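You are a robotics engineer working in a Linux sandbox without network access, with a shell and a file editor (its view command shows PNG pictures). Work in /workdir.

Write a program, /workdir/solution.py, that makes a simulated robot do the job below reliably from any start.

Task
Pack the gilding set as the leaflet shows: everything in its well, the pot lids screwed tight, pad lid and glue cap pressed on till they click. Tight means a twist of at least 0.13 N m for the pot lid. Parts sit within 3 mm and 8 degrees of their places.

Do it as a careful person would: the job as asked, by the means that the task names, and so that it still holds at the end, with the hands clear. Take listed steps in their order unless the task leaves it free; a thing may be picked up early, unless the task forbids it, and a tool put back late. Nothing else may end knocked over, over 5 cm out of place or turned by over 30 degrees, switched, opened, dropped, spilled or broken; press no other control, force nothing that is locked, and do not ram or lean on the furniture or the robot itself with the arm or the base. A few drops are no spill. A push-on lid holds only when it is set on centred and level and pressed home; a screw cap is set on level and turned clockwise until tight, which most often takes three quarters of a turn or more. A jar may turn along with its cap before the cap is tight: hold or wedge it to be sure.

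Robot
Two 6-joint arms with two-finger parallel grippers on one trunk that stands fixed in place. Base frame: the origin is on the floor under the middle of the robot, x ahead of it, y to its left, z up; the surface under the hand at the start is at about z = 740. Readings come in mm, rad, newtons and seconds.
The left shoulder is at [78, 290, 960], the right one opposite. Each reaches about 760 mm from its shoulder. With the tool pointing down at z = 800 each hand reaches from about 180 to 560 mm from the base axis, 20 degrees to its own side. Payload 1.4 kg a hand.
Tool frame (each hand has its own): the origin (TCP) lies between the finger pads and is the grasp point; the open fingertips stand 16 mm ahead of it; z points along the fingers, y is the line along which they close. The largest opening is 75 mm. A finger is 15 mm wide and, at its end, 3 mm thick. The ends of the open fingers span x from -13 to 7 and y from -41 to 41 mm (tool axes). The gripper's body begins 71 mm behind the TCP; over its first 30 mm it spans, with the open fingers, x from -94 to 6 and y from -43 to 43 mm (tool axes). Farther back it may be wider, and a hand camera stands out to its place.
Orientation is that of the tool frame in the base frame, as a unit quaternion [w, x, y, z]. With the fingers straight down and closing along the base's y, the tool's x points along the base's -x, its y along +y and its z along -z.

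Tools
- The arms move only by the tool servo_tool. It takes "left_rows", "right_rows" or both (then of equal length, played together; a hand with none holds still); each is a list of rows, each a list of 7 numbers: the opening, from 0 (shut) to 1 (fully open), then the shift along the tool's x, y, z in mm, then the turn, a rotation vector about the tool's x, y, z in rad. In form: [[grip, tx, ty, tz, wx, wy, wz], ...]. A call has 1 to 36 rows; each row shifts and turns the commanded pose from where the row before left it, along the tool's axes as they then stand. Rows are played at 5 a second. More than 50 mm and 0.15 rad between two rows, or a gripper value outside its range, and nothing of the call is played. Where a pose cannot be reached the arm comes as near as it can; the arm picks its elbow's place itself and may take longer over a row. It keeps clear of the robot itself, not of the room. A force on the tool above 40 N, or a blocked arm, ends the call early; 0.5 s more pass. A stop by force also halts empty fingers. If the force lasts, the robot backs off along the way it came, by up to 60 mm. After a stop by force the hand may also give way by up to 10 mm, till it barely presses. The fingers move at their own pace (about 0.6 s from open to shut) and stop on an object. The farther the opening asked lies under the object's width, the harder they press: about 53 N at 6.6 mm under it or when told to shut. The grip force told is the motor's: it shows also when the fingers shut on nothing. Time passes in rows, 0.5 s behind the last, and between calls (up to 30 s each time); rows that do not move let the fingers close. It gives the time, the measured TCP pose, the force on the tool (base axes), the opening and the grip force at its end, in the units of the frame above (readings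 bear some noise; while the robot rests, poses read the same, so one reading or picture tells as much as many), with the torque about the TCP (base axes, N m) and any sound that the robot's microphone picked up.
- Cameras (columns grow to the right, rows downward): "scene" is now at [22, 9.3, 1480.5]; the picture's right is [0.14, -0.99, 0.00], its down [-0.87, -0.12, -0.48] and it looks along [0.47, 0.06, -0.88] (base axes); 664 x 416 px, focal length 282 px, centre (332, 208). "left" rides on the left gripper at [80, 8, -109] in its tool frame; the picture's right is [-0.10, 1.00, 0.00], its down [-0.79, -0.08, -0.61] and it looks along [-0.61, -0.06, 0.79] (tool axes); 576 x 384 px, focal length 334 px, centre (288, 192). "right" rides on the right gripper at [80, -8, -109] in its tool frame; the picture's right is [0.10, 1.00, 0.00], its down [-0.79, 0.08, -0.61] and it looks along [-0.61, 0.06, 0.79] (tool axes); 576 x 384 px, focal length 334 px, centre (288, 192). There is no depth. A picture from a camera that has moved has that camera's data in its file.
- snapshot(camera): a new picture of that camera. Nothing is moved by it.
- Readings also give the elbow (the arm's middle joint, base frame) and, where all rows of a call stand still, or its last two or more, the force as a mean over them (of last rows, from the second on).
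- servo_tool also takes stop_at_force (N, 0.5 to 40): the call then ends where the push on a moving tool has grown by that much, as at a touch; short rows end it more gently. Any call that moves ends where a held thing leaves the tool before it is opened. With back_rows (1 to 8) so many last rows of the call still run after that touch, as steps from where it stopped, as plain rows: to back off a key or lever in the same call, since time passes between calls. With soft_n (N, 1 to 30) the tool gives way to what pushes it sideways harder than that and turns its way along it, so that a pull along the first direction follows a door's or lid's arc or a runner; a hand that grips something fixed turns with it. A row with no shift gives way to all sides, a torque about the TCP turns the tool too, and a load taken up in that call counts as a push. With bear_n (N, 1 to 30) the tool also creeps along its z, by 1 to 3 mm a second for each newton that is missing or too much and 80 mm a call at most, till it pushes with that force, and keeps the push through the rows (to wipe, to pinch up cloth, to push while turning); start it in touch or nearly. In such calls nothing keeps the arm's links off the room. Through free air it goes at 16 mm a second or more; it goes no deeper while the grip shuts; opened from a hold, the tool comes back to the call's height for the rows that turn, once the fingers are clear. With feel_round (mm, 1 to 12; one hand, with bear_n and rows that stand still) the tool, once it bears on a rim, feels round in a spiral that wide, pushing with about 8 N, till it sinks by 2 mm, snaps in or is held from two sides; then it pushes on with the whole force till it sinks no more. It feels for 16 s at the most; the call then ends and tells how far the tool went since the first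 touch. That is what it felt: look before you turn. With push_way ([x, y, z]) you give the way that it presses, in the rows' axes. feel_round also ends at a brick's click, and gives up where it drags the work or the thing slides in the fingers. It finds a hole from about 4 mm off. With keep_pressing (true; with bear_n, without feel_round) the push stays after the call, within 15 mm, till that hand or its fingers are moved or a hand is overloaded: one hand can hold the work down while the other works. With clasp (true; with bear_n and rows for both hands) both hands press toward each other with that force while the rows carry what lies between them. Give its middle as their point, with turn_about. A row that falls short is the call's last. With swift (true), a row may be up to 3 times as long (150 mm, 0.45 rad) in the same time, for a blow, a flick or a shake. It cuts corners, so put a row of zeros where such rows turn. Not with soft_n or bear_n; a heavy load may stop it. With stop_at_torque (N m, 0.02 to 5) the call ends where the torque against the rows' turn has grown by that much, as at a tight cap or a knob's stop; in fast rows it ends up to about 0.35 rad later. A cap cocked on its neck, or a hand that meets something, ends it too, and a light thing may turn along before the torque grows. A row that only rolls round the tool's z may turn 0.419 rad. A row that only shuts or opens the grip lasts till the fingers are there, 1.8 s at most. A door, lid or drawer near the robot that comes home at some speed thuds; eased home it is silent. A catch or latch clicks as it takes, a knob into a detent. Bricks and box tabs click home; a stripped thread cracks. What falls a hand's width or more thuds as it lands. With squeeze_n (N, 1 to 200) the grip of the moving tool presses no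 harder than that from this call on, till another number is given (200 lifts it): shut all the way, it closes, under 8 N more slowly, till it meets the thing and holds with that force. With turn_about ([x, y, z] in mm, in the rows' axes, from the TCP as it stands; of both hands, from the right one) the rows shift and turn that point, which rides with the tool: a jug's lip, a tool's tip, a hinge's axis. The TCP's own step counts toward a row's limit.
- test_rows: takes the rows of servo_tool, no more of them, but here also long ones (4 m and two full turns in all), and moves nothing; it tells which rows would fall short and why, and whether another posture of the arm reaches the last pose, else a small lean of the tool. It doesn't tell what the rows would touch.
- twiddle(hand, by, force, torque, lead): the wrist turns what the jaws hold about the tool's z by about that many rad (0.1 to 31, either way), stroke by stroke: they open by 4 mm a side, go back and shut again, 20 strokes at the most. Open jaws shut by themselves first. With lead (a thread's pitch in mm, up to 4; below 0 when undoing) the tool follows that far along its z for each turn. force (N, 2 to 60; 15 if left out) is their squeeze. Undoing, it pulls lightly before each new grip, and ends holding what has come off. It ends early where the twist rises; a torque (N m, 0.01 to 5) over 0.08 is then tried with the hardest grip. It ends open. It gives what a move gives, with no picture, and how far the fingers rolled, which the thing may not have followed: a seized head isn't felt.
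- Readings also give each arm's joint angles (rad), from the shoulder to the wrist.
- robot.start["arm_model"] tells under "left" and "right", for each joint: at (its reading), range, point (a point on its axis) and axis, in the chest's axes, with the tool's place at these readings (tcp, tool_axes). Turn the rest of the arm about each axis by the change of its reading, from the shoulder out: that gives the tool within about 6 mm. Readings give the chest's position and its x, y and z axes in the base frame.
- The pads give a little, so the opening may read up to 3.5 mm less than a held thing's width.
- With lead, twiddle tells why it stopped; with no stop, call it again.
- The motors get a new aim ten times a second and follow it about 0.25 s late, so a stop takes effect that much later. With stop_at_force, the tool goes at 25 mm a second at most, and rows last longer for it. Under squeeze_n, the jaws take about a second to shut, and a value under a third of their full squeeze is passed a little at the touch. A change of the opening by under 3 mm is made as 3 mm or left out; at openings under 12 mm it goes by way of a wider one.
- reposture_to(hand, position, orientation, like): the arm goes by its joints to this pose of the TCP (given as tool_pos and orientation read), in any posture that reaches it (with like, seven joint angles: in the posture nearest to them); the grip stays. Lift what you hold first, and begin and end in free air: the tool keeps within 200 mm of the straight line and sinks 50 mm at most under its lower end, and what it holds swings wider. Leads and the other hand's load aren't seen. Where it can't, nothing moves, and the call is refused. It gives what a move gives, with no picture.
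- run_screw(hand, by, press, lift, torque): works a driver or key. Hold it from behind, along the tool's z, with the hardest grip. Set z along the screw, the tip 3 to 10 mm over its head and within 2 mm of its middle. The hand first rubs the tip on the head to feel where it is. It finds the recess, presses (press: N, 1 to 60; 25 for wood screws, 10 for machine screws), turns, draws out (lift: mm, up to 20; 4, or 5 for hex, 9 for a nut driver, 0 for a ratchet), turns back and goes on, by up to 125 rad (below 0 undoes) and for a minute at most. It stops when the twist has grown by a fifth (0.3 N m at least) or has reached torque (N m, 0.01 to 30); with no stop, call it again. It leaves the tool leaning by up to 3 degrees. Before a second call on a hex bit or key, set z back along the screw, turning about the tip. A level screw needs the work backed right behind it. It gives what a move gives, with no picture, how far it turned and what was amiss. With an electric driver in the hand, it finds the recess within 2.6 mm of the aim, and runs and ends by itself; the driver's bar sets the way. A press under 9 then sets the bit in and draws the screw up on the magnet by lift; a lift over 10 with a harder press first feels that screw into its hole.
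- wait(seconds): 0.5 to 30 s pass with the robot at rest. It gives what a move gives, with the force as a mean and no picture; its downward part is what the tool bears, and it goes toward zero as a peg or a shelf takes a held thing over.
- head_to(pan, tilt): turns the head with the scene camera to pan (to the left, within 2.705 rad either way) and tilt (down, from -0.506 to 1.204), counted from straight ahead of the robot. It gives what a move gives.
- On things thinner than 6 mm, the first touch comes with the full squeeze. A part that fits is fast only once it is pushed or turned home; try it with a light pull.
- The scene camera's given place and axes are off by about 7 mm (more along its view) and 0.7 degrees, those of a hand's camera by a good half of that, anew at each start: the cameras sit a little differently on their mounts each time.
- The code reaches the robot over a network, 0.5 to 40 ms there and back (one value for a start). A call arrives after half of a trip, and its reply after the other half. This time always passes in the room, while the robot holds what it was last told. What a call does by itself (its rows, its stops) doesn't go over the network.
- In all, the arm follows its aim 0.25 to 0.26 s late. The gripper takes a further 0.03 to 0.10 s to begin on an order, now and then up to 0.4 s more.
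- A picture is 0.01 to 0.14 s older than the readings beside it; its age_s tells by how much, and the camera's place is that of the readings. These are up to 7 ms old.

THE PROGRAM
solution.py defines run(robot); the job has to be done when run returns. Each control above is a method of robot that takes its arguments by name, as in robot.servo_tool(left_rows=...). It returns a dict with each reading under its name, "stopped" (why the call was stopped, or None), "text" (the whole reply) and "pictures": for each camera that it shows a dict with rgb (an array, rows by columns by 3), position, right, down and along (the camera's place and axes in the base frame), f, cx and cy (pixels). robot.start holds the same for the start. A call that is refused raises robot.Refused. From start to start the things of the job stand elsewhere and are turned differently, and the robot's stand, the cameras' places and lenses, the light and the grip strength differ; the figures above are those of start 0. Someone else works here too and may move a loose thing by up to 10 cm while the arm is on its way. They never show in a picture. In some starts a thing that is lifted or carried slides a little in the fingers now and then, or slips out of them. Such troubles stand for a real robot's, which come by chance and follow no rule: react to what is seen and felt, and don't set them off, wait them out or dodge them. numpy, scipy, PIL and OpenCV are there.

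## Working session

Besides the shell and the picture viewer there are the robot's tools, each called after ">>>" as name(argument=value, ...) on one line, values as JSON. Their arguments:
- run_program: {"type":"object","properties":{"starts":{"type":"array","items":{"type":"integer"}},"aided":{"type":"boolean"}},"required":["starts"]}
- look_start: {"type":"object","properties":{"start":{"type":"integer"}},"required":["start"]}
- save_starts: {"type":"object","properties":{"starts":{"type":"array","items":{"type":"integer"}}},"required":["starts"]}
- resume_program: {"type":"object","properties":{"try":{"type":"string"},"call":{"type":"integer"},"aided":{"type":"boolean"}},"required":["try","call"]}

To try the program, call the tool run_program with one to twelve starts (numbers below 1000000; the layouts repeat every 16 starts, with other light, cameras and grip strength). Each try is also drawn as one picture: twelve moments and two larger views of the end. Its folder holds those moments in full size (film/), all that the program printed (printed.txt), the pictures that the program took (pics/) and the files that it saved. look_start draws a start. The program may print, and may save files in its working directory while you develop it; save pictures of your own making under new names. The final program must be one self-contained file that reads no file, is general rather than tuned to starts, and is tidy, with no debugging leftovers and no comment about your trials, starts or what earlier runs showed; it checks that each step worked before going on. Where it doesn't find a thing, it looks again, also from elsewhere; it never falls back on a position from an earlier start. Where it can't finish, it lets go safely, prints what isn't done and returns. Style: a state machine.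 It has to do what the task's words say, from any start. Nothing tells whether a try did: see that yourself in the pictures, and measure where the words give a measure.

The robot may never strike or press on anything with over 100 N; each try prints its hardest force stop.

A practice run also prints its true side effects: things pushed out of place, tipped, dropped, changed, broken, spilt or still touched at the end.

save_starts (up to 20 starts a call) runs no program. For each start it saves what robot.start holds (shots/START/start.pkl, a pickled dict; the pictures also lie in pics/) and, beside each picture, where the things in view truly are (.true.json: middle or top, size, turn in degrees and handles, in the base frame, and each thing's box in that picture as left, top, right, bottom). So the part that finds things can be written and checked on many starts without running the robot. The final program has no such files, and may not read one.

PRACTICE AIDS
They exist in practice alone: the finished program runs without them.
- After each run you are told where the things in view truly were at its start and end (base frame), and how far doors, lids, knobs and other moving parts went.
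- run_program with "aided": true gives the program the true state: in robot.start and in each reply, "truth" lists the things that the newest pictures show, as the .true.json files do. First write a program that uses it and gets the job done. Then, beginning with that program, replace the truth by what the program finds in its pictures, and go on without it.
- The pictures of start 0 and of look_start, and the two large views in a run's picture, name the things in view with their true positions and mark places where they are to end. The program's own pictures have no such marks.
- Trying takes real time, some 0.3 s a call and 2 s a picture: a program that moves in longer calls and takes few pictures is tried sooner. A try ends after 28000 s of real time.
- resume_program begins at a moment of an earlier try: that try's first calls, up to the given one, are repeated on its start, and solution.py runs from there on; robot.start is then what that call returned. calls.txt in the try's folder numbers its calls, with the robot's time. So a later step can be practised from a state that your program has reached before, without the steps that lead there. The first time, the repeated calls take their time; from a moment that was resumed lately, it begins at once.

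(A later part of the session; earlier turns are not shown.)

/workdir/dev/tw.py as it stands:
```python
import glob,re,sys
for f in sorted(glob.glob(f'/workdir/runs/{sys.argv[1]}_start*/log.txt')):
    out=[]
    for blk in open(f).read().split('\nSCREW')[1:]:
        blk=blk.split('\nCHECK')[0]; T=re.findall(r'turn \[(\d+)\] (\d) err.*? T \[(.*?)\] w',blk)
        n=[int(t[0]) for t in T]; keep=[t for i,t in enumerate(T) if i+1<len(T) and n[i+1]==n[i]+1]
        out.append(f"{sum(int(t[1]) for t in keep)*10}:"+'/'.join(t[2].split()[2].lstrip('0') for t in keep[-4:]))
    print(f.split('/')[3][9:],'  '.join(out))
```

>>> run_program(starts=[97,98,99,101,102,103,104,106,108,111,112,116], aided=true)

```text
start 97: the program ran to its end; ended at 1755 s after 1030 calls; force stops 0; side effects: none; picture: runs/035_start97/film.png
truly, at the start (base frame, mm): magenta flake pot middle [569.0, 249.0, 766.0], turned -127.0 degrees; gold flake pot middle [400.0, 312.0, 766.0], turned -46.0 degrees; blue flake pot middle [464.0, 336.0, 766.0], turned 80.0 degrees; green flake pot middle [376.0, 233.0, 766.0], turned 38.0 degrees; set sponge middle [332.0, -163.0, 763.0], turned -32.0 degrees; set sponge middle [347.0, -265.0, 763.0], turned -90.0 degrees; felt glue pad middle [488.0, -411.0, 749.0], turned -69.0 degrees; new star stamp middle [412.0, -279.0, 772.0], turned -48.0 degrees; new heart stamp middle [515.0, -347.0, 772.0], turned 77.0 degrees; tacky glue dropper middle [643.0, -278.0, 752.0], turned 92.0 degrees; stubby dusting brush middle [632.0, -402.0, 754.0], turned 56.0 degrees; pot lid middle [332.0, 300.0, 756.0], turned -90.0 degrees; pot lid middle [365.0, 110.0, 756.0], turned -123.0 degrees; pot lid middle [287.0, 106.0, 755.0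], turned -66.0 degrees; pot lid middle [552.0, 358.0, 756.0], turned 117.0 degrees; glue pad lid middle [487.0, -279.0, 757.0], turned -46.0 degrees
truly, at the end (base frame, mm): gold flake pot middle [522.0, 34.0, 771.0], turned -92.0 degrees; blue flake pot middle [522.0, -34.0, 771.0], turned 90.0 degrees; green flake pot middle [522.0, -102.0, 771.0], turned 178.0 degrees; set sponge middle [448.0, 121.0, 768.0], turned 90.0 degrees; set sponge middle [448.0, 88.0, 768.0], turned -90.0 degrees; felt glue pad middle [447.0, 44.0, 772.0], turned -90.0 degrees; new star stamp middle [447.0, -3.0, 777.0], turned -90.0 degrees; new heart stamp middle [447.0, -42.0, 777.0], turned -90.0 degrees; tacky glue dropper middle [447.0, -82.0, 786.0], turned 66.0 degrees; stubby dusting brush middle [447.0, -123.0, 788.0], turned -113.0 degrees; pot lid middle [522.0, -34.0, 782.0], turned -134.0 degrees; pot lid middle [522.0, 102.0, 782.0], turned 11.0 degrees; pot lid middle [522.0, 34.0, 782.0], turned 57.0 degrees; pot lid middle [522.0, -102.0, 782.0], turned 25.0 degrees; glue pad lid middle [447.0, 44.0, 779.0], turned -90.0 degrees; dropper cap middle [447.0, -82.0, 809.0], turned 164.0 degrees

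start 98: the program ran to its end; ended at 1742 s after 1061 calls; force stops 0; side effects: none; picture: runs/035_start98/film.png
truly, at the start (base frame, mm): magenta flake pot middle [267.0, 374.0, 755.0], turned -12.0 degrees; gold flake pot middle [426.0, 411.0, 766.0], turned -52.0 degrees; blue flake pot middle [626.0, 421.0, 755.0], turned 94.0 degrees; green flake pot middle [335.0, 179.0, 766.0], turned 8.0 degrees; set sponge middle [264.0, -271.0, 752.0], turned 170.0 degrees; set sponge middle [335.0, -238.0, 763.0], turned 8.0 degrees; felt glue pad middle [631.0, -215.0, 749.0], turned 125.0 degrees; new star stamp middle [394.0, -252.0, 772.0], turned 150.0 degrees; new heart stamp middle [466.0, -240.0, 772.0], turned 59.0 degrees; tacky glue dropper middle [615.0, -22.0, 770.0], turned 146.0 degrees; stubby dusting brush middle [460.0, -326.0, 771.0], turned -121.0 degrees; pot lid middle [345.0, 394.0, 756.0], turned -167.0 degrees; pot lid middle [599.0, 216.0, 756.0], turned 157.0 degrees; pot lid middle [419.0, 309.0, 756.0], turned -69.0 degrees; pot lid middle [410.0, 496.0, 745.0], turned -111.0 degrees; glue pad lid middle [464.0, -170.0, 757.0], turned 158.0 degrees
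truly, at the end (base frame, mm): magenta flake pot middle [522.0, 202.0, 771.0], turned 178.0 degrees; gold flake pot middle [521.0, 134.0, 771.0], turned -90.0 degrees; blue flake pot middle [522.0, 66.0, 771.0], turned -2.0 degrees; green flake pot middle [522.0, -2.0, 771.0], turned 88.0 degrees; set sponge middle [446.0, 188.0, 768.0], turned -90.0 degrees; set sponge middle [446.0, 222.0, 768.0], turned 90.0 degrees; felt glue pad middle [448.0, 143.0, 772.0], turned -180.0 degrees; new star stamp middle [447.0, 97.0, 777.0], turned -90.0 degrees; new heart stamp middle [448.0, 57.0, 777.0], turned -90.0 degrees; tacky glue dropper middle [448.0, 18.0, 786.0], turned 99.0 degrees; stubby dusting brush middle [446.0, -22.0, 788.0], turned -121.0 degrees; pot lid middle [522.0, 66.0, 782.0], turned 116.0 degrees; pot lid middle [522.0, 202.0, 782.0], turned -10.0 degrees; pot lid middle [521.0, 134.0, 782.0], turned -145.0 degrees; pot lid middle [522.0, -2.0, 782.0], turned 28.0 degrees; glue pad lid middle [448.0, 143.0, 779.0], turned 90.0 degrees

start 99: the program ran to its end; ended at 1687 s after 1001 calls; force stops 0; side effects: none; picture: runs/035_start99/film.png
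truly, at the start (base frame, mm): magenta flake pot middle [277.0, 407.0, 761.0], turned 110.0 degrees; gold flake pot middle [407.0, 350.0, 766.0], turned -90.0 degrees; blue flake pot middle [562.0, 309.0, 766.0], turned -141.0 degrees; green flake pot middle [301.0, 84.0, 766.0], turned -128.0 degrees; set sponge middle [403.0, -344.0, 758.0], turned -167.0 degrees; set sponge middle [347.0, -215.0, 763.0], turned -90.0 degrees; felt glue pad middle [368.0, 120.0, 760.0], turned 108.0 degrees; new star stamp middle [356.0, -276.0, 772.0], turned -132.0 degrees; new heart stamp middle [473.0, -299.0, 772.0], turned 25.0 degrees; tacky glue dropper middle [619.0, -349.0, 752.0], turned 29.0 degrees; stubby dusting brush middle [290.0, -339.0, 771.0], turned 145.0 degrees; pot lid middle [332.0, 350.0, 756.0], turned -90.0 degrees; pot lid middle [473.0, 278.0, 756.0], turned -147.0 degrees; pot lid middle [384.0, 426.0, 754.0], turned -44.0 degrees; pot lid middle [568.0, 232.0, 756.0], turned 81.0 degrees; glue pad lid middle [454.0, -216.0, 757.0], turned -104.0 degrees
truly, at the end (base frame, mm): magenta flake pot middle [522.0, 152.0, 771.0], turned 88.0 degrees; gold flake pot middle [522.0, 84.0, 771.0], turned -92.0 degrees; blue flake pot middle [522.0, 16.0, 771.0], turned -91.0 degrees; green flake pot middle [522.0, -52.0, 771.0], turned 88.0 degrees; set sponge middle [447.0, 138.0, 768.0], turned -90.0 degrees; set sponge middle [447.0, 171.0, 768.0], turned 90.0 degrees; felt glue pad middle [448.0, 93.0, 772.0], turned 90.0 degrees; new star stamp middle [447.0, 47.0, 777.0], turned -90.0 degrees; new heart stamp middle [447.0, 7.0, 777.0], turned -90.0 degrees; tacky glue dropper middle [448.0, -32.0, 786.0], turned 19.0 degrees; stubby dusting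 brush middle [448.0, -72.0, 788.0], turned 131.0 degrees; pot lid middle [522.0, 16.0, 782.0], turned 73.0 degrees; pot lid middle [522.0, 84.0, 782.0], turned -119.0 degrees; pot lid middle [522.0, -52.0, 782.0], turned 71.0 degrees; pot lid middle [522.0, 152.0, 782.0], turned -160.0 degrees; glue pad lid middle [448.0, 93.0, 779.0], turned -89.0 degrees

start 101: the program ran to its end; ended at 1712 s after 1065 calls; force stops 0; side effects: none; picture: runs/035_start101/film.png
truly, at the start (base frame, mm): magenta flake pot middle [329.0, 452.0, 762.0], turned 41.0 degrees; gold flake pot middle [457.0, 400.0, 766.0], turned -90.0 degrees; blue flake pot middle [650.0, 389.0, 766.0], turned 150.0 degrees; green flake pot middle [362.0, 241.0, 766.0], turned -120.0 degrees; set sponge middle [650.0, -64.0, 763.0], turned 20.0 degrees; set sponge middle [397.0, -165.0, 763.0], turned -90.0 degrees; felt glue pad middle [687.0, -159.0, 749.0], turned -18.0 degrees; new star stamp middle [420.0, -222.0, 772.0], turned -63.0 degrees; new heart stamp middle [555.0, -168.0, 772.0], turned -86.0 degrees; tacky glue dropper middle [639.0, 118.0, 781.0], turned 106.0 degrees; stubby dusting brush middle [368.0, -296.0, 771.0], turned 78.0 degrees; pot lid middle [448.0, 456.0, 756.0], turned 148.0 degrees; pot lid middle [337.0, 88.0, 755.0], turned -49.0 degrees; pot lid middle [328.0, 170.0, 752.0], turned 1.0 degrees; pot lid middle [537.0, 461.0, 756.0], turned -118.0 degrees; glue pad lid middle [505.0, -214.0, 757.0], turned 101.0 degrees
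truly, at the end (base frame, mm): magenta flake pot middle [572.0, 202.0, 771.0], turned -91.0 degrees; gold flake pot middle [572.0, 134.0, 771.0], turned -91.0 degrees; blue flake pot middle [572.0, 66.0, 771.0], turned 178.0 degrees; green flake pot middle [572.0, -2.0, 771.0], turned -92.0 degrees; set sponge middle [497.0, 221.0, 768.0], turned 90.0 degrees; set sponge middle [496.0, 189.0, 768.0], turned -90.0 degrees; felt glue pad middle [497.0, 143.0, 772.0], turned 90.0 degrees; new star stamp middle [497.0, 98.0, 777.0], turned -90.0 degrees; new heart stamp middle [496.0, 58.0, 777.0], turned -90.0 degrees; tacky glue dropper middle [498.0, 18.0, 786.0], turned 60.0 degrees; stubby dusting brush middle [498.0, -23.0, 788.0], turned 168.0 degrees; pot lid middle [572.0, -2.0, 782.0], turned 55.0 degrees; pot lid middle [572.0, 134.0, 782.0], turned 88.0 degrees; pot lid middle [572.0, 202.0, 782.0], turned 151.0 degrees; pot lid middle [572.0, 66.0, 782.0], turned 151.0 degrees; dropper cap middle [498.0, 18.0, 809.0], turned 165.0 degrees

start 102: the program ran to its end; ended at 1615 s after 982 calls; force stops 0; side effects: none; picture: runs/035_start102/film.png
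truly, at the start (base frame, mm): magenta flake pot middle [222.0, 298.0, 760.0], turned -176.0 degrees; gold flake pot middle [359.0, 441.0, 766.0], turned -70.0 degrees; blue flake pot middle [456.0, 490.0, 761.0], turned 145.0 degrees; green flake pot middle [297.0, 102.0, 766.0], turned 175.0 degrees; set sponge middle [280.0, -322.0, 752.0], turned 118.0 degrees; set sponge middle [337.0, -176.0, 763.0], turned -114.0 degrees; felt glue pad middle [534.0, -101.0, 760.0], turned 86.0 degrees; new star stamp middle [329.0, -247.0, 772.0], turned 109.0 degrees; new heart stamp middle [447.0, -255.0, 772.0], turned -58.0 degrees; tacky glue dropper middle [535.0, 159.0, 781.0], turned -77.0 degrees; stubby dusting brush middle [467.0, -332.0, 771.0], turned -116.0 degrees; pot lid middle [282.0, 400.0, 756.0], turned -90.0 degrees; pot lid middle [418.0, 372.0, 756.0], turned -161.0 degrees; pot lid middle [222.0, 389.0, 745.0], turned -97.0 degrees; glue pad lid middle [457.0, -192.0, 757.0], turned -123.0 degrees; dropper cap middle [399.0, -292.0, 748.0], turned -35.0 degrees
truly, at the end (base frame, mm): magenta flake pot middle [472.0, 202.0, 771.0], turned -92.0 degrees; gold flake pot middle [472.0, 134.0, 771.0], turned 178.0 degrees; blue flake pot middle [472.0, 66.0, 771.0], turned 88.0 degrees; green flake pot middle [472.0, -2.0, 771.0], turned -92.0 degrees; set sponge middle [397.0, 188.0, 768.0], turned -90.0 degrees; set sponge middle [397.0, 222.0, 768.0], turned -90.0 degrees; felt glue pad middle [397.0, 144.0, 772.0], turned -180.0 degrees; new star stamp middle [397.0, 99.0, 777.0], turned -90.0 degrees; new heart stamp middle [397.0, 58.0, 777.0], turned -91.0 degrees; tacky glue dropper middle [397.0, 18.0, 786.0], turned -107.0 degrees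; stubby dusting brush middle [397.0, -22.0, 788.0], turned -131.0 degrees; pot lid middle [472.0, 66.0, 782.0], turned -167.0 degrees; pot lid middle [472.0, 134.0, 782.0], turned -14.0 degrees; pot lid middle [472.0, -2.0, 782.0], turned -116.0 degrees; pot lid middle [472.0, 202.0, 782.0], turned -145.0 degrees; dropper cap middle [397.0, 18.0, 809.0], turned 47.0 degrees

start 103: the program ran to its end; ended at 1685 s after 1022 calls; force stops 0; side effects: none; picture: runs/035_start103/film.png
truly, at the start (base frame, mm): magenta flake pot middle [456.0, 492.0, 760.0], turned -80.0 degrees; gold flake pot middle [457.0, 400.0, 766.0], turned -90.0 degrees; set sponge middle [529.0, -319.0, 752.0], turned -145.0 degrees; set sponge middle [397.0, -165.0, 763.0], turned -90.0 degrees; felt glue pad middle [357.0, 0.0, 760.0], turned -7.0 degrees; new star stamp middle [426.0, -253.0, 772.0], turned 148.0 degrees; new heart stamp middle [497.0, -235.0, 772.0], turned -90.0 degrees; tacky glue dropper middle [675.0, -109.0, 770.0], turned 177.0 degrees; stubby dusting brush middle [439.0, -81.0, 782.0], turned -1.0 degrees; pot lid middle [395.0, 419.0, 756.0], turned 108.0 degrees; pot lid middle [331.0, 92.0, 752.0], turned 129.0 degrees; pot lid middle [648.0, 194.0, 756.0], turned -73.0 degrees; pot lid middle [358.0, 211.0, 756.0], turned -129.0 degrees; glue pad lid middle [547.0, -185.0, 757.0], turned -3.0 degrees; dropper cap middle [669.0, -33.0, 748.0], turned 169.0 degrees; gilding set project board middle [497.0, 100.0, 748.0], turned -90.0 degrees
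truly, at the end (base frame, mm): magenta flake pot middle [572.0, 202.0, 771.0], turned 178.0 degrees; gold flake pot middle [571.0, 134.0, 771.0], turned -92.0 degrees; blue flake pot middle [571.0, 66.0, 771.0], turned 178.0 degrees; green flake pot middle [572.0, -2.0, 771.0], turned 87.0 degrees; set sponge middle [497.0, 188.0, 768.0], turned 90.0 degrees; set sponge middle [497.0, 222.0, 768.0], turned 90.0 degrees; felt glue pad middle [496.0, 143.0, 772.0], turned 0.0 degrees; new star stamp middle [496.0, 97.0, 777.0], turned -90.0 degrees; new heart stamp middle [497.0, 57.0, 777.0], turned -90.0 degrees; tacky glue dropper middle [496.0, 18.0, 786.0], turned 162.0 degrees; stubby dusting brush middle [496.0, -22.0, 788.0], turned -30.0 degrees; pot lid middle [572.0, -2.0, 782.0], turned -121.0 degrees; pot lid middle [571.0, 66.0, 782.0], turned 130.0 degrees; pot lid middle [572.0, 202.0, 782.0], turned 135.0 degrees; pot lid middle [571.0, 134.0, 782.0], turned 139.0 degrees; glue pad lid middle [496.0, 143.0, 779.0], turned -90.0 degrees

start 104: the program ran to its end; ended at 1454 s after 879 calls; force stops 0; side effects: none; picture: runs/035_start104/film.png
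truly, at the start (base frame, mm): magenta flake pot middle [302.0, 140.0, 766.0], turned -59.0 degrees; gold flake pot middle [337.0, 467.0, 766.0], turned 173.0 degrees; blue flake pot middle [519.0, 544.0, 755.0], turned 5.0 degrees; green flake pot middle [263.0, 317.0, 766.0], turned -4.0 degrees; set sponge middle [302.0, -247.0, 752.0], turned 86.0 degrees; set sponge middle [339.0, -170.0, 763.0], turned 178.0 degrees; felt glue pad middle [549.0, -206.0, 760.0], turned 44.0 degrees; new star stamp middle [297.0, -185.0, 772.0], turned -90.0 degrees; new heart stamp middle [397.0, -185.0, 772.0], turned -90.0 degrees; tacky glue dropper middle [293.0, 16.0, 781.0], turned 152.0 degrees; stubby dusting brush middle [411.0, -246.0, 771.0], turned -41.0 degrees; pot lid middle [280.0, 502.0, 756.0], turned -92.0 degrees; pot lid middle [290.0, 400.0, 756.0], turned 50.0 degrees; pot lid middle [428.0, 490.0, 756.0], turned 170.0 degrees; pot lid middle [575.0, 450.0, 745.0], turned -98.0 degrees; glue pad lid middle [425.0, -113.0, 757.0], turned 34.0 degrees
truly, at the end (base frame, mm): magenta flake pot middle [472.0, 252.0, 771.0], turned 178.0 degrees; gold flake pot middle [472.0, 184.0, 771.0], turned -2.0 degrees; blue flake pot middle [472.0, 116.0, 771.0], turned -92.0 degrees; green flake pot middle [471.0, 48.0, 771.0], turned -1.0 degrees; set sponge middle [397.0, 238.0, 768.0], turned 90.0 degrees; set sponge middle [398.0, 272.0, 768.0], turned -90.0 degrees; felt glue pad middle [398.0, 195.0, 772.0], turned 90.0 degrees; new star stamp middle [397.0, 148.0, 777.0], turned -90.0 degrees; new heart stamp middle [397.0, 109.0, 777.0], turned -90.0 degrees; tacky glue dropper middle [397.0, 68.0, 786.0], turned -149.0 degrees; stubby dusting brush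 middle [397.0, 28.0, 788.0], turned -145.0 degrees; pot lid middle [471.0, 48.0, 782.0], turned 148.0 degrees; pot lid middle [472.0, 184.0, 782.0], turned -161.0 degrees; pot lid middle [472.0, 116.0, 782.0], turned -148.0 degrees; pot lid middle [472.0, 252.0, 782.0], turned 66.0 degrees; glue pad lid middle [398.0, 195.0, 779.0], turned 0.0 degrees

start 106: the program ran to its end; ended at 1851 s after 1202 calls; force stops 0; side effects: none; picture: runs/035_start106/film.png
truly, at the start (base frame, mm): magenta flake pot middle [337.0, 497.0, 755.0], turned -57.0 degrees; gold flake pot middle [454.0, 449.0, 766.0], turned -111.0 degrees; blue flake pot middle [590.0, 294.0, 766.0], turned 81.0 degrees; green flake pot middle [547.0, 453.0, 766.0], turned 123.0 degrees; set sponge middle [321.0, -19.0, 752.0], turned 33.0 degrees; set sponge middle [420.0, -174.0, 763.0], turned -177.0 degrees; felt glue pad middle [538.0, -82.0, 760.0], turned -114.0 degrees; new star stamp middle [425.0, -242.0, 772.0], turned 158.0 degrees; new heart stamp middle [525.0, -256.0, 772.0], turned -38.0 degrees; tacky glue dropper middle [698.0, -172.0, 752.0], turned -90.0 degrees; stubby dusting brush middle [454.0, -313.0, 771.0], turned 48.0 degrees; pot lid middle [382.0, 400.0, 756.0], turned -90.0 degrees; pot lid middle [417.0, 158.0, 756.0], turned -76.0 degrees; pot lid middle [634.0, 478.0, 753.0], turned -109.0 degrees; dropper cap middle [555.0, -313.0, 748.0], turned 10.0 degrees; gilding set project board middle [497.0, 100.0, 748.0], turned -90.0 degrees
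truly, at the end (base frame, mm): blue flake pot middle [572.0, 67.0, 771.0], turned 88.0 degrees; green flake pot middle [572.0, -2.0, 771.0], turned 88.0 degrees; set sponge middle [497.0, 222.0, 768.0], turned 90.0 degrees; set sponge middle [498.0, 189.0, 768.0], turned -90.0 degrees; felt glue pad middle [497.0, 145.0, 772.0], turned 91.0 degrees; new star stamp middle [497.0, 98.0, 777.0], turned -90.0 degrees; new heart stamp middle [497.0, 58.0, 777.0], turned -91.0 degrees; tacky glue dropper middle [497.0, 18.0, 786.0], turned -48.0 degrees; stubby dusting brush middle [497.0, -22.0, 788.0], turned 19.0 degrees; pot lid middle [572.0, 67.0, 782.0], turned 147.0 degrees; pot lid middle [572.0, 202.0, 782.0], turned -151.0 degrees; pot lid middle [572.0, 134.0, 782.0], turned 159.0 degrees; pot lid middle [572.0, -2.0, 782.0], turned 120.0 degrees; dropper cap middle [497.0, 18.0, 809.0], turned 167.0 degrees

start 108: the program ran to its end; ended at 1611 s after 975 calls; force stops 0; side effects: none; picture: runs/035_start108/film.png
truly, at the start (base frame, mm): magenta flake pot middle [520.0, 296.0, 766.0], turned -141.0 degrees; gold flake pot middle [457.0, 300.0, 766.0], turned -90.0 degrees; green flake pot middle [343.0, 22.0, 766.0], turned -44.0 degrees; set sponge middle [630.0, -285.0, 763.0], turned -37.0 degrees; set sponge middle [430.0, -304.0, 763.0], turned 165.0 degrees; felt glue pad middle [461.0, -382.0, 756.0], turned -170.0 degrees; new star stamp middle [370.0, -303.0, 772.0], turned -156.0 degrees; new heart stamp middle [553.0, -260.0, 772.0], turned -55.0 degrees; tacky glue dropper middle [637.0, 26.0, 781.0], turned -118.0 degrees; stubby dusting brush middle [374.0, -398.0, 771.0], turned 155.0 degrees; pot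 lid middle [390.0, 267.0, 756.0], turned -55.0 degrees; pot lid middle [582.0, 186.0, 756.0], turned -164.0 degrees; pot lid middle [627.0, 414.0, 745.0], turned 117.0 degrees; pot lid middle [651.0, 81.0, 756.0], turned 11.0 degrees; dropper cap middle [405.0, -130.0, 759.0], turned 104.0 degrees; gilding set project board middle [497.0, 0.0, 748.0], turned -90.0 degrees
truly, at the end (base frame, mm): magenta flake pot middle [571.0, 102.0, 771.0], turned 178.0 degrees; gold flake pot middle [571.0, 34.0, 771.0], turned -92.0 degrees; blue flake pot middle [571.0, -34.0, 771.0], turned -2.0 degrees; green flake pot middle [571.0, -102.0, 771.0], turned -2.0 degrees; set sponge middle [497.0, 121.0, 768.0], turned -90.0 degrees; set sponge middle [496.0, 87.0, 768.0], turned 90.0 degrees; felt glue pad middle [496.0, 44.0, 772.0], turned -90.0 degrees; new star stamp middle [496.0, -3.0, 777.0], turned -90.0 degrees; new heart stamp middle [496.0, -43.0, 777.0], turned -91.0 degrees; tacky glue dropper middle [497.0, -83.0, 786.0], turned -179.0 degrees; stubby dusting brush middle [497.0, -123.0, 788.0], turned 139.0 degrees; pot lid middle [571.0, -34.0, 782.0], turned -147.0 degrees; pot lid middle [571.0, 34.0, 782.0], turned 15.0 degrees; pot lid middle [571.0, -102.0, 782.0], turned 10.0 degrees; pot lid middle [571.0, 102.0, 782.0], turned -127.0 degrees; glue pad lid middle [496.0, 44.0, 779.0], turned 0.0 degrees

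start 111: the program ran to its end; ended at 1645 s after 965 calls; force stops 0; side effects: none; picture: runs/035_start111/film.png
truly, at the start (base frame, mm): magenta flake pot middle [547.0, 41.0, 766.0], turned -63.0 degrees; gold flake pot middle [373.0, 296.0, 766.0], turned -74.0 degrees; blue flake pot middle [243.0, 215.0, 766.0], turned -105.0 degrees; green flake pot middle [538.0, 393.0, 760.0], turned 155.0 degrees; set sponge middle [297.0, -96.0, 763.0], turned -172.0 degrees; set sponge middle [366.0, -289.0, 763.0], turned -106.0 degrees; felt glue pad middle [557.0, -87.0, 759.0], turned 67.0 degrees; new star stamp middle [308.0, -308.0, 772.0], turned 171.0 degrees; new heart stamp middle [397.0, -335.0, 772.0], turned -90.0 degrees; tacky glue dropper middle [219.0, -90.0, 770.0], turned 100.0 degrees; stubby dusting brush middle [417.0, -403.0, 771.0], turned -97.0 degrees; pot lid middle [294.0, 301.0, 756.0], turned 28.0 degrees; pot lid middle [342.0, 180.0, 756.0], turned -87.0 degrees; pot lid middle [236.0, 157.0, 754.0], turned 76.0 degrees; pot lid middle [412.0, 382.0, 752.0], turned -2.0 degrees; glue pad lid middle [447.0, -262.0, 757.0], turned -89.0 degrees
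truly, at the end (base frame, mm): blue flake pot middle [471.0, -34.0, 771.0], turned -92.0 degrees; green flake pot middle [471.0, -102.0, 771.0], turned -2.0 degrees; set sponge middle [396.0, 122.0, 768.0], turned -90.0 degrees; set sponge middle [396.0, 88.0, 768.0], turned -90.0 degrees; felt glue pad middle [397.0, 43.0, 772.0], turned 90.0 degrees; new star stamp middle [396.0, -2.0, 777.0], turned -91.0 degrees; new heart stamp middle [396.0, -43.0, 777.0], turned -90.0 degrees; tacky glue dropper middle [396.0, -83.0, 786.0], turned 70.0 degrees; stubby dusting brush middle [396.0, -122.0, 787.0], turned -141.0 degrees; pot lid middle [471.0, -34.0, 782.0], turned -79.0 degrees; pot lid middle [471.0, 102.0, 782.0], turned 166.0 degrees; pot lid middle [472.0, 34.0, 782.0], turned -79.0 degrees; pot lid middle [471.0, -102.0, 782.0], turned 102.0 degrees; glue pad lid middle [397.0, 43.0, 779.0], turned 0.0 degrees; dropper cap middle [396.0, -83.0, 809.0], turned 70.0 degrees

start 112: the program ran to its end; ended at 1770 s after 1015 calls; force stops 0; side effects: none; picture: runs/035_start112/film.png
truly, at the start (base frame, mm): magenta flake pot middle [598.0, 124.0, 766.0], turned -96.0 degrees; gold flake pot middle [398.0, 407.0, 766.0], turned 132.0 degrees; blue flake pot middle [422.0, 301.0, 766.0], turned -143.0 degrees; green flake pot middle [308.0, 442.0, 760.0], turned 102.0 degrees; set sponge middle [547.0, -198.0, 763.0], turned -128.0 degrees; set sponge middle [326.0, -236.0, 763.0], turned 66.0 degrees; felt glue pad middle [280.0, -93.0, 757.0], turned -145.0 degrees; new star stamp middle [402.0, -303.0, 772.0], turned 57.0 degrees; new heart stamp middle [474.0, -274.0, 772.0], turned -1.0 degrees; tacky glue dropper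 middle [320.0, -342.0, 770.0], turned -133.0 degrees; stubby dusting brush middle [362.0, -62.0, 782.0], turned -108.0 degrees; pot lid middle [332.0, 350.0, 756.0], turned -90.0 degrees; pot lid middle [356.0, 74.0, 756.0], turned 113.0 degrees; pot lid middle [357.0, 261.0, 756.0], turned -108.0 degrees; pot lid middle [507.0, 480.0, 745.0], turned -99.0 degrees; glue pad lid middle [447.0, -230.0, 757.0], turned -90.0 degrees
truly, at the end (base frame, mm): magenta flake pot middle [522.0, 153.0, 771.0], turned 179.0 degrees; gold flake pot middle [522.0, 85.0, 771.0], turned 88.0 degrees; blue flake pot middle [522.0, 17.0, 771.0], turned 179.0 degrees; green flake pot middle [522.0, -51.0, 771.0], turned -2.0 degrees; set sponge middle [447.0, 172.0, 768.0], turned 90.0 degrees; set sponge middle [446.0, 139.0, 768.0], turned 90.0 degrees; felt glue pad middle [447.0, 94.0, 772.0], turned -90.0 degrees; new star stamp middle [447.0, 49.0, 777.0], turned -89.0 degrees; new heart stamp middle [448.0, 8.0, 777.0], turned -90.0 degrees; tacky glue dropper middle [447.0, -31.0, 786.0], turned -150.0 degrees; stubby dusting brush middle [447.0, -71.0, 788.0], turned 71.0 degrees; pot lid middle [522.0, 17.0, 782.0], turned 57.0 degrees; pot lid middle [522.0, 153.0, 782.0], turned 37.0 degrees; pot lid middle [522.0, 85.0, 782.0], turned 8.0 degrees; pot lid middle [522.0, -51.0, 782.0], turned -12.0 degrees; glue pad lid middle [447.0, 94.0, 779.0], turned -89.0 degrees

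start 116: the program ran to its end; ended at 1565 s after 917 calls; force stops 0; side effects: none; picture: runs/035_start116/film.png
truly, at the start (base frame, mm): magenta flake pot middle [244.0, 346.0, 766.0], turned -84.0 degrees; gold flake pot middle [357.0, 400.0, 766.0], turned -90.0 degrees; blue flake pot middle [419.0, 450.0, 766.0], turned 32.0 degrees; green flake pot middle [212.0, 166.0, 758.0], turned 164.0 degrees; set sponge middle [523.0, -94.0, 763.0], turned -73.0 degrees; set sponge middle [297.0, -165.0, 763.0], turned -90.0 degrees; felt glue pad middle [308.0, 137.0, 760.0], turned 164.0 degrees; new star stamp middle [312.0, -255.0, 772.0], turned -21.0 degrees; new heart stamp middle [431.0, -213.0, 772.0], turned -17.0 degrees; tacky glue dropper middle [584.0, -216.0, 770.0], turned 162.0 degrees; stubby dusting brush middle [443.0, -316.0, 771.0], turned 112.0 degrees; pot lid middle [282.0, 400.0, 756.0], turned -90.0 degrees; pot lid middle [269.0, 259.0, 756.0], turned 101.0 degrees; pot lid middle [314.0, 485.0, 752.0], turned -39.0 degrees; glue pad lid middle [454.0, -161.0, 757.0], turned 77.0 degrees; dropper cap middle [532.0, -145.0, 759.0], turned -71.0 degrees
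truly, at the end (base frame, mm): blue flake pot middle [472.0, 66.0, 771.0], turned -2.0 degrees; green flake pot middle [472.0, -1.0, 771.0], turned 178.0 degrees; set sponge middle [396.0, 223.0, 768.0], turned 90.0 degrees; set sponge middle [397.0, 188.0, 768.0], turned 90.0 degrees; felt glue pad middle [398.0, 144.0, 772.0], turned 0.0 degrees; new star stamp middle [396.0, 98.0, 777.0], turned -90.0 degrees; new heart stamp middle [397.0, 58.0, 777.0], turned -90.0 degrees; tacky glue dropper middle [398.0, 19.0, 786.0], turned 132.0 degrees; stubby dusting brush middle [398.0, -22.0, 787.0], turned 7.0 degrees; pot lid middle [472.0, 134.0, 782.0], turned 43.0 degrees; pot lid middle [471.0, 202.0, 782.0], turned -156.0 degrees; pot lid middle [472.0, 66.0, 782.0], turned -24.0 degrees; pot lid middle [472.0, -1.0, 782.0], turned 64.0 degrees; glue pad lid middle [398.0, 144.0, 779.0], turned -91.0 degrees; dropper cap middle [398.0, 19.0, 809.0], turned 134.0 degrees
```

```bash
for d in /workdir/runs/035_start*; do echo "== $d snaps $(grep -c 'heard.*snap' $d/log.txt)"; grep -n '^!!' $d/log.txt | cut -c1-200; cat $d/printed.txt | tail -4 | cut -c1-200; done
```

```text
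== /workdir/runs/035_start101 snaps 2
== /workdir/runs/035_start102 snaps 2
60:!! blue pot into its well: it is not where it was
== /workdir/runs/035_start103 snaps 2
70:!! blue pot into its well: it is not between the fingers
== /workdir/runs/035_start104 snaps 2
== /workdir/runs/035_start106 snaps 2
246:!! lid onto the green pot: it is not between the fingers
325:!! INSERT: stopped in row 17 (left hand): the held thing left the tool; the commanded pose is now the measured one
498:!! PRESS: the pad lid does not click
== /workdir/runs/035_start108 snaps 2
== /workdir/runs/035_start111 snaps 2
324:!! sponge into its well: it is not between the fingers
== /workdir/runs/035_start112 snaps 2
== /workdir/runs/035_start116 snaps 2
== /workdir/runs/035_start97 snaps 2
== /workdir/runs/035_start98 snaps 2
456:!! star into its well: it is not between the fingers
== /workdir/runs/035_start99 snaps 2
```

```bash
cd /workdir/dev; ./py tw.py 035 | cut -c1-220
```

```text
101 480:.23/.28/.6/.36  480:.18/.25/.55/.37  490:.14/.48/.3/.72  480:.18/.26/.61/.64
102 480:.18/.21/.55/.42  470:.02/.24/.26/.46  480:.2/.25/.57/.39  470:.14/.23/.21/.44
103 480:.22/.49/.33/.38  490:.26/.59/.25/.47  490:.29/.49/.29/.52  490:.28/.51/.27/.47
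104 480:.18/.21/.52/.4  470:.02/.23/.23/.44  470:.06/.27/.24/.41  470:.05/.24/.19/.59
106 480:.24/.34/.51/.36  480:.24/.4/.28/.59  490:.27/.56/.24/.5  490:.24/.44/.24/.5
108 480:.04/.2/.45/.51  490:.24/.32/.57/.5  490:.25/.3/.48/.49  480:.21/.26/.44/.41
111 460:.07/.06/.32/.36  480:.17/.22/.53/.61  470:.08/.24/.2/.54  470:.08/.22/.28/.46
112 490:.19/.34/.43/.5  480:.21/.24/.33/.53  490:.26/.32/.5/.53  490:.35/.5/.27/.47
116 480:.2/.27/.43/.39  470:.06/.22/.31/.5  470:.09/.23/.22/.39  480:.19/.25/.56/.42
97 470:.02/.24/.24/.49  470:.09/.3/.5/.43  480:.19/.27/.45/.45  470:.03/.28/.21/.4
98 470:.03/.22/.29/.56  480:.18/.24/.5/.58  480:.19/.26/.66/.4  480:.19/.3/.67/.62
99 470:.08/.24/.26/.41  470:.03/.27/.17/.64  490:.28/.45/.31/.66  480:.24/.2/.39/.47
```

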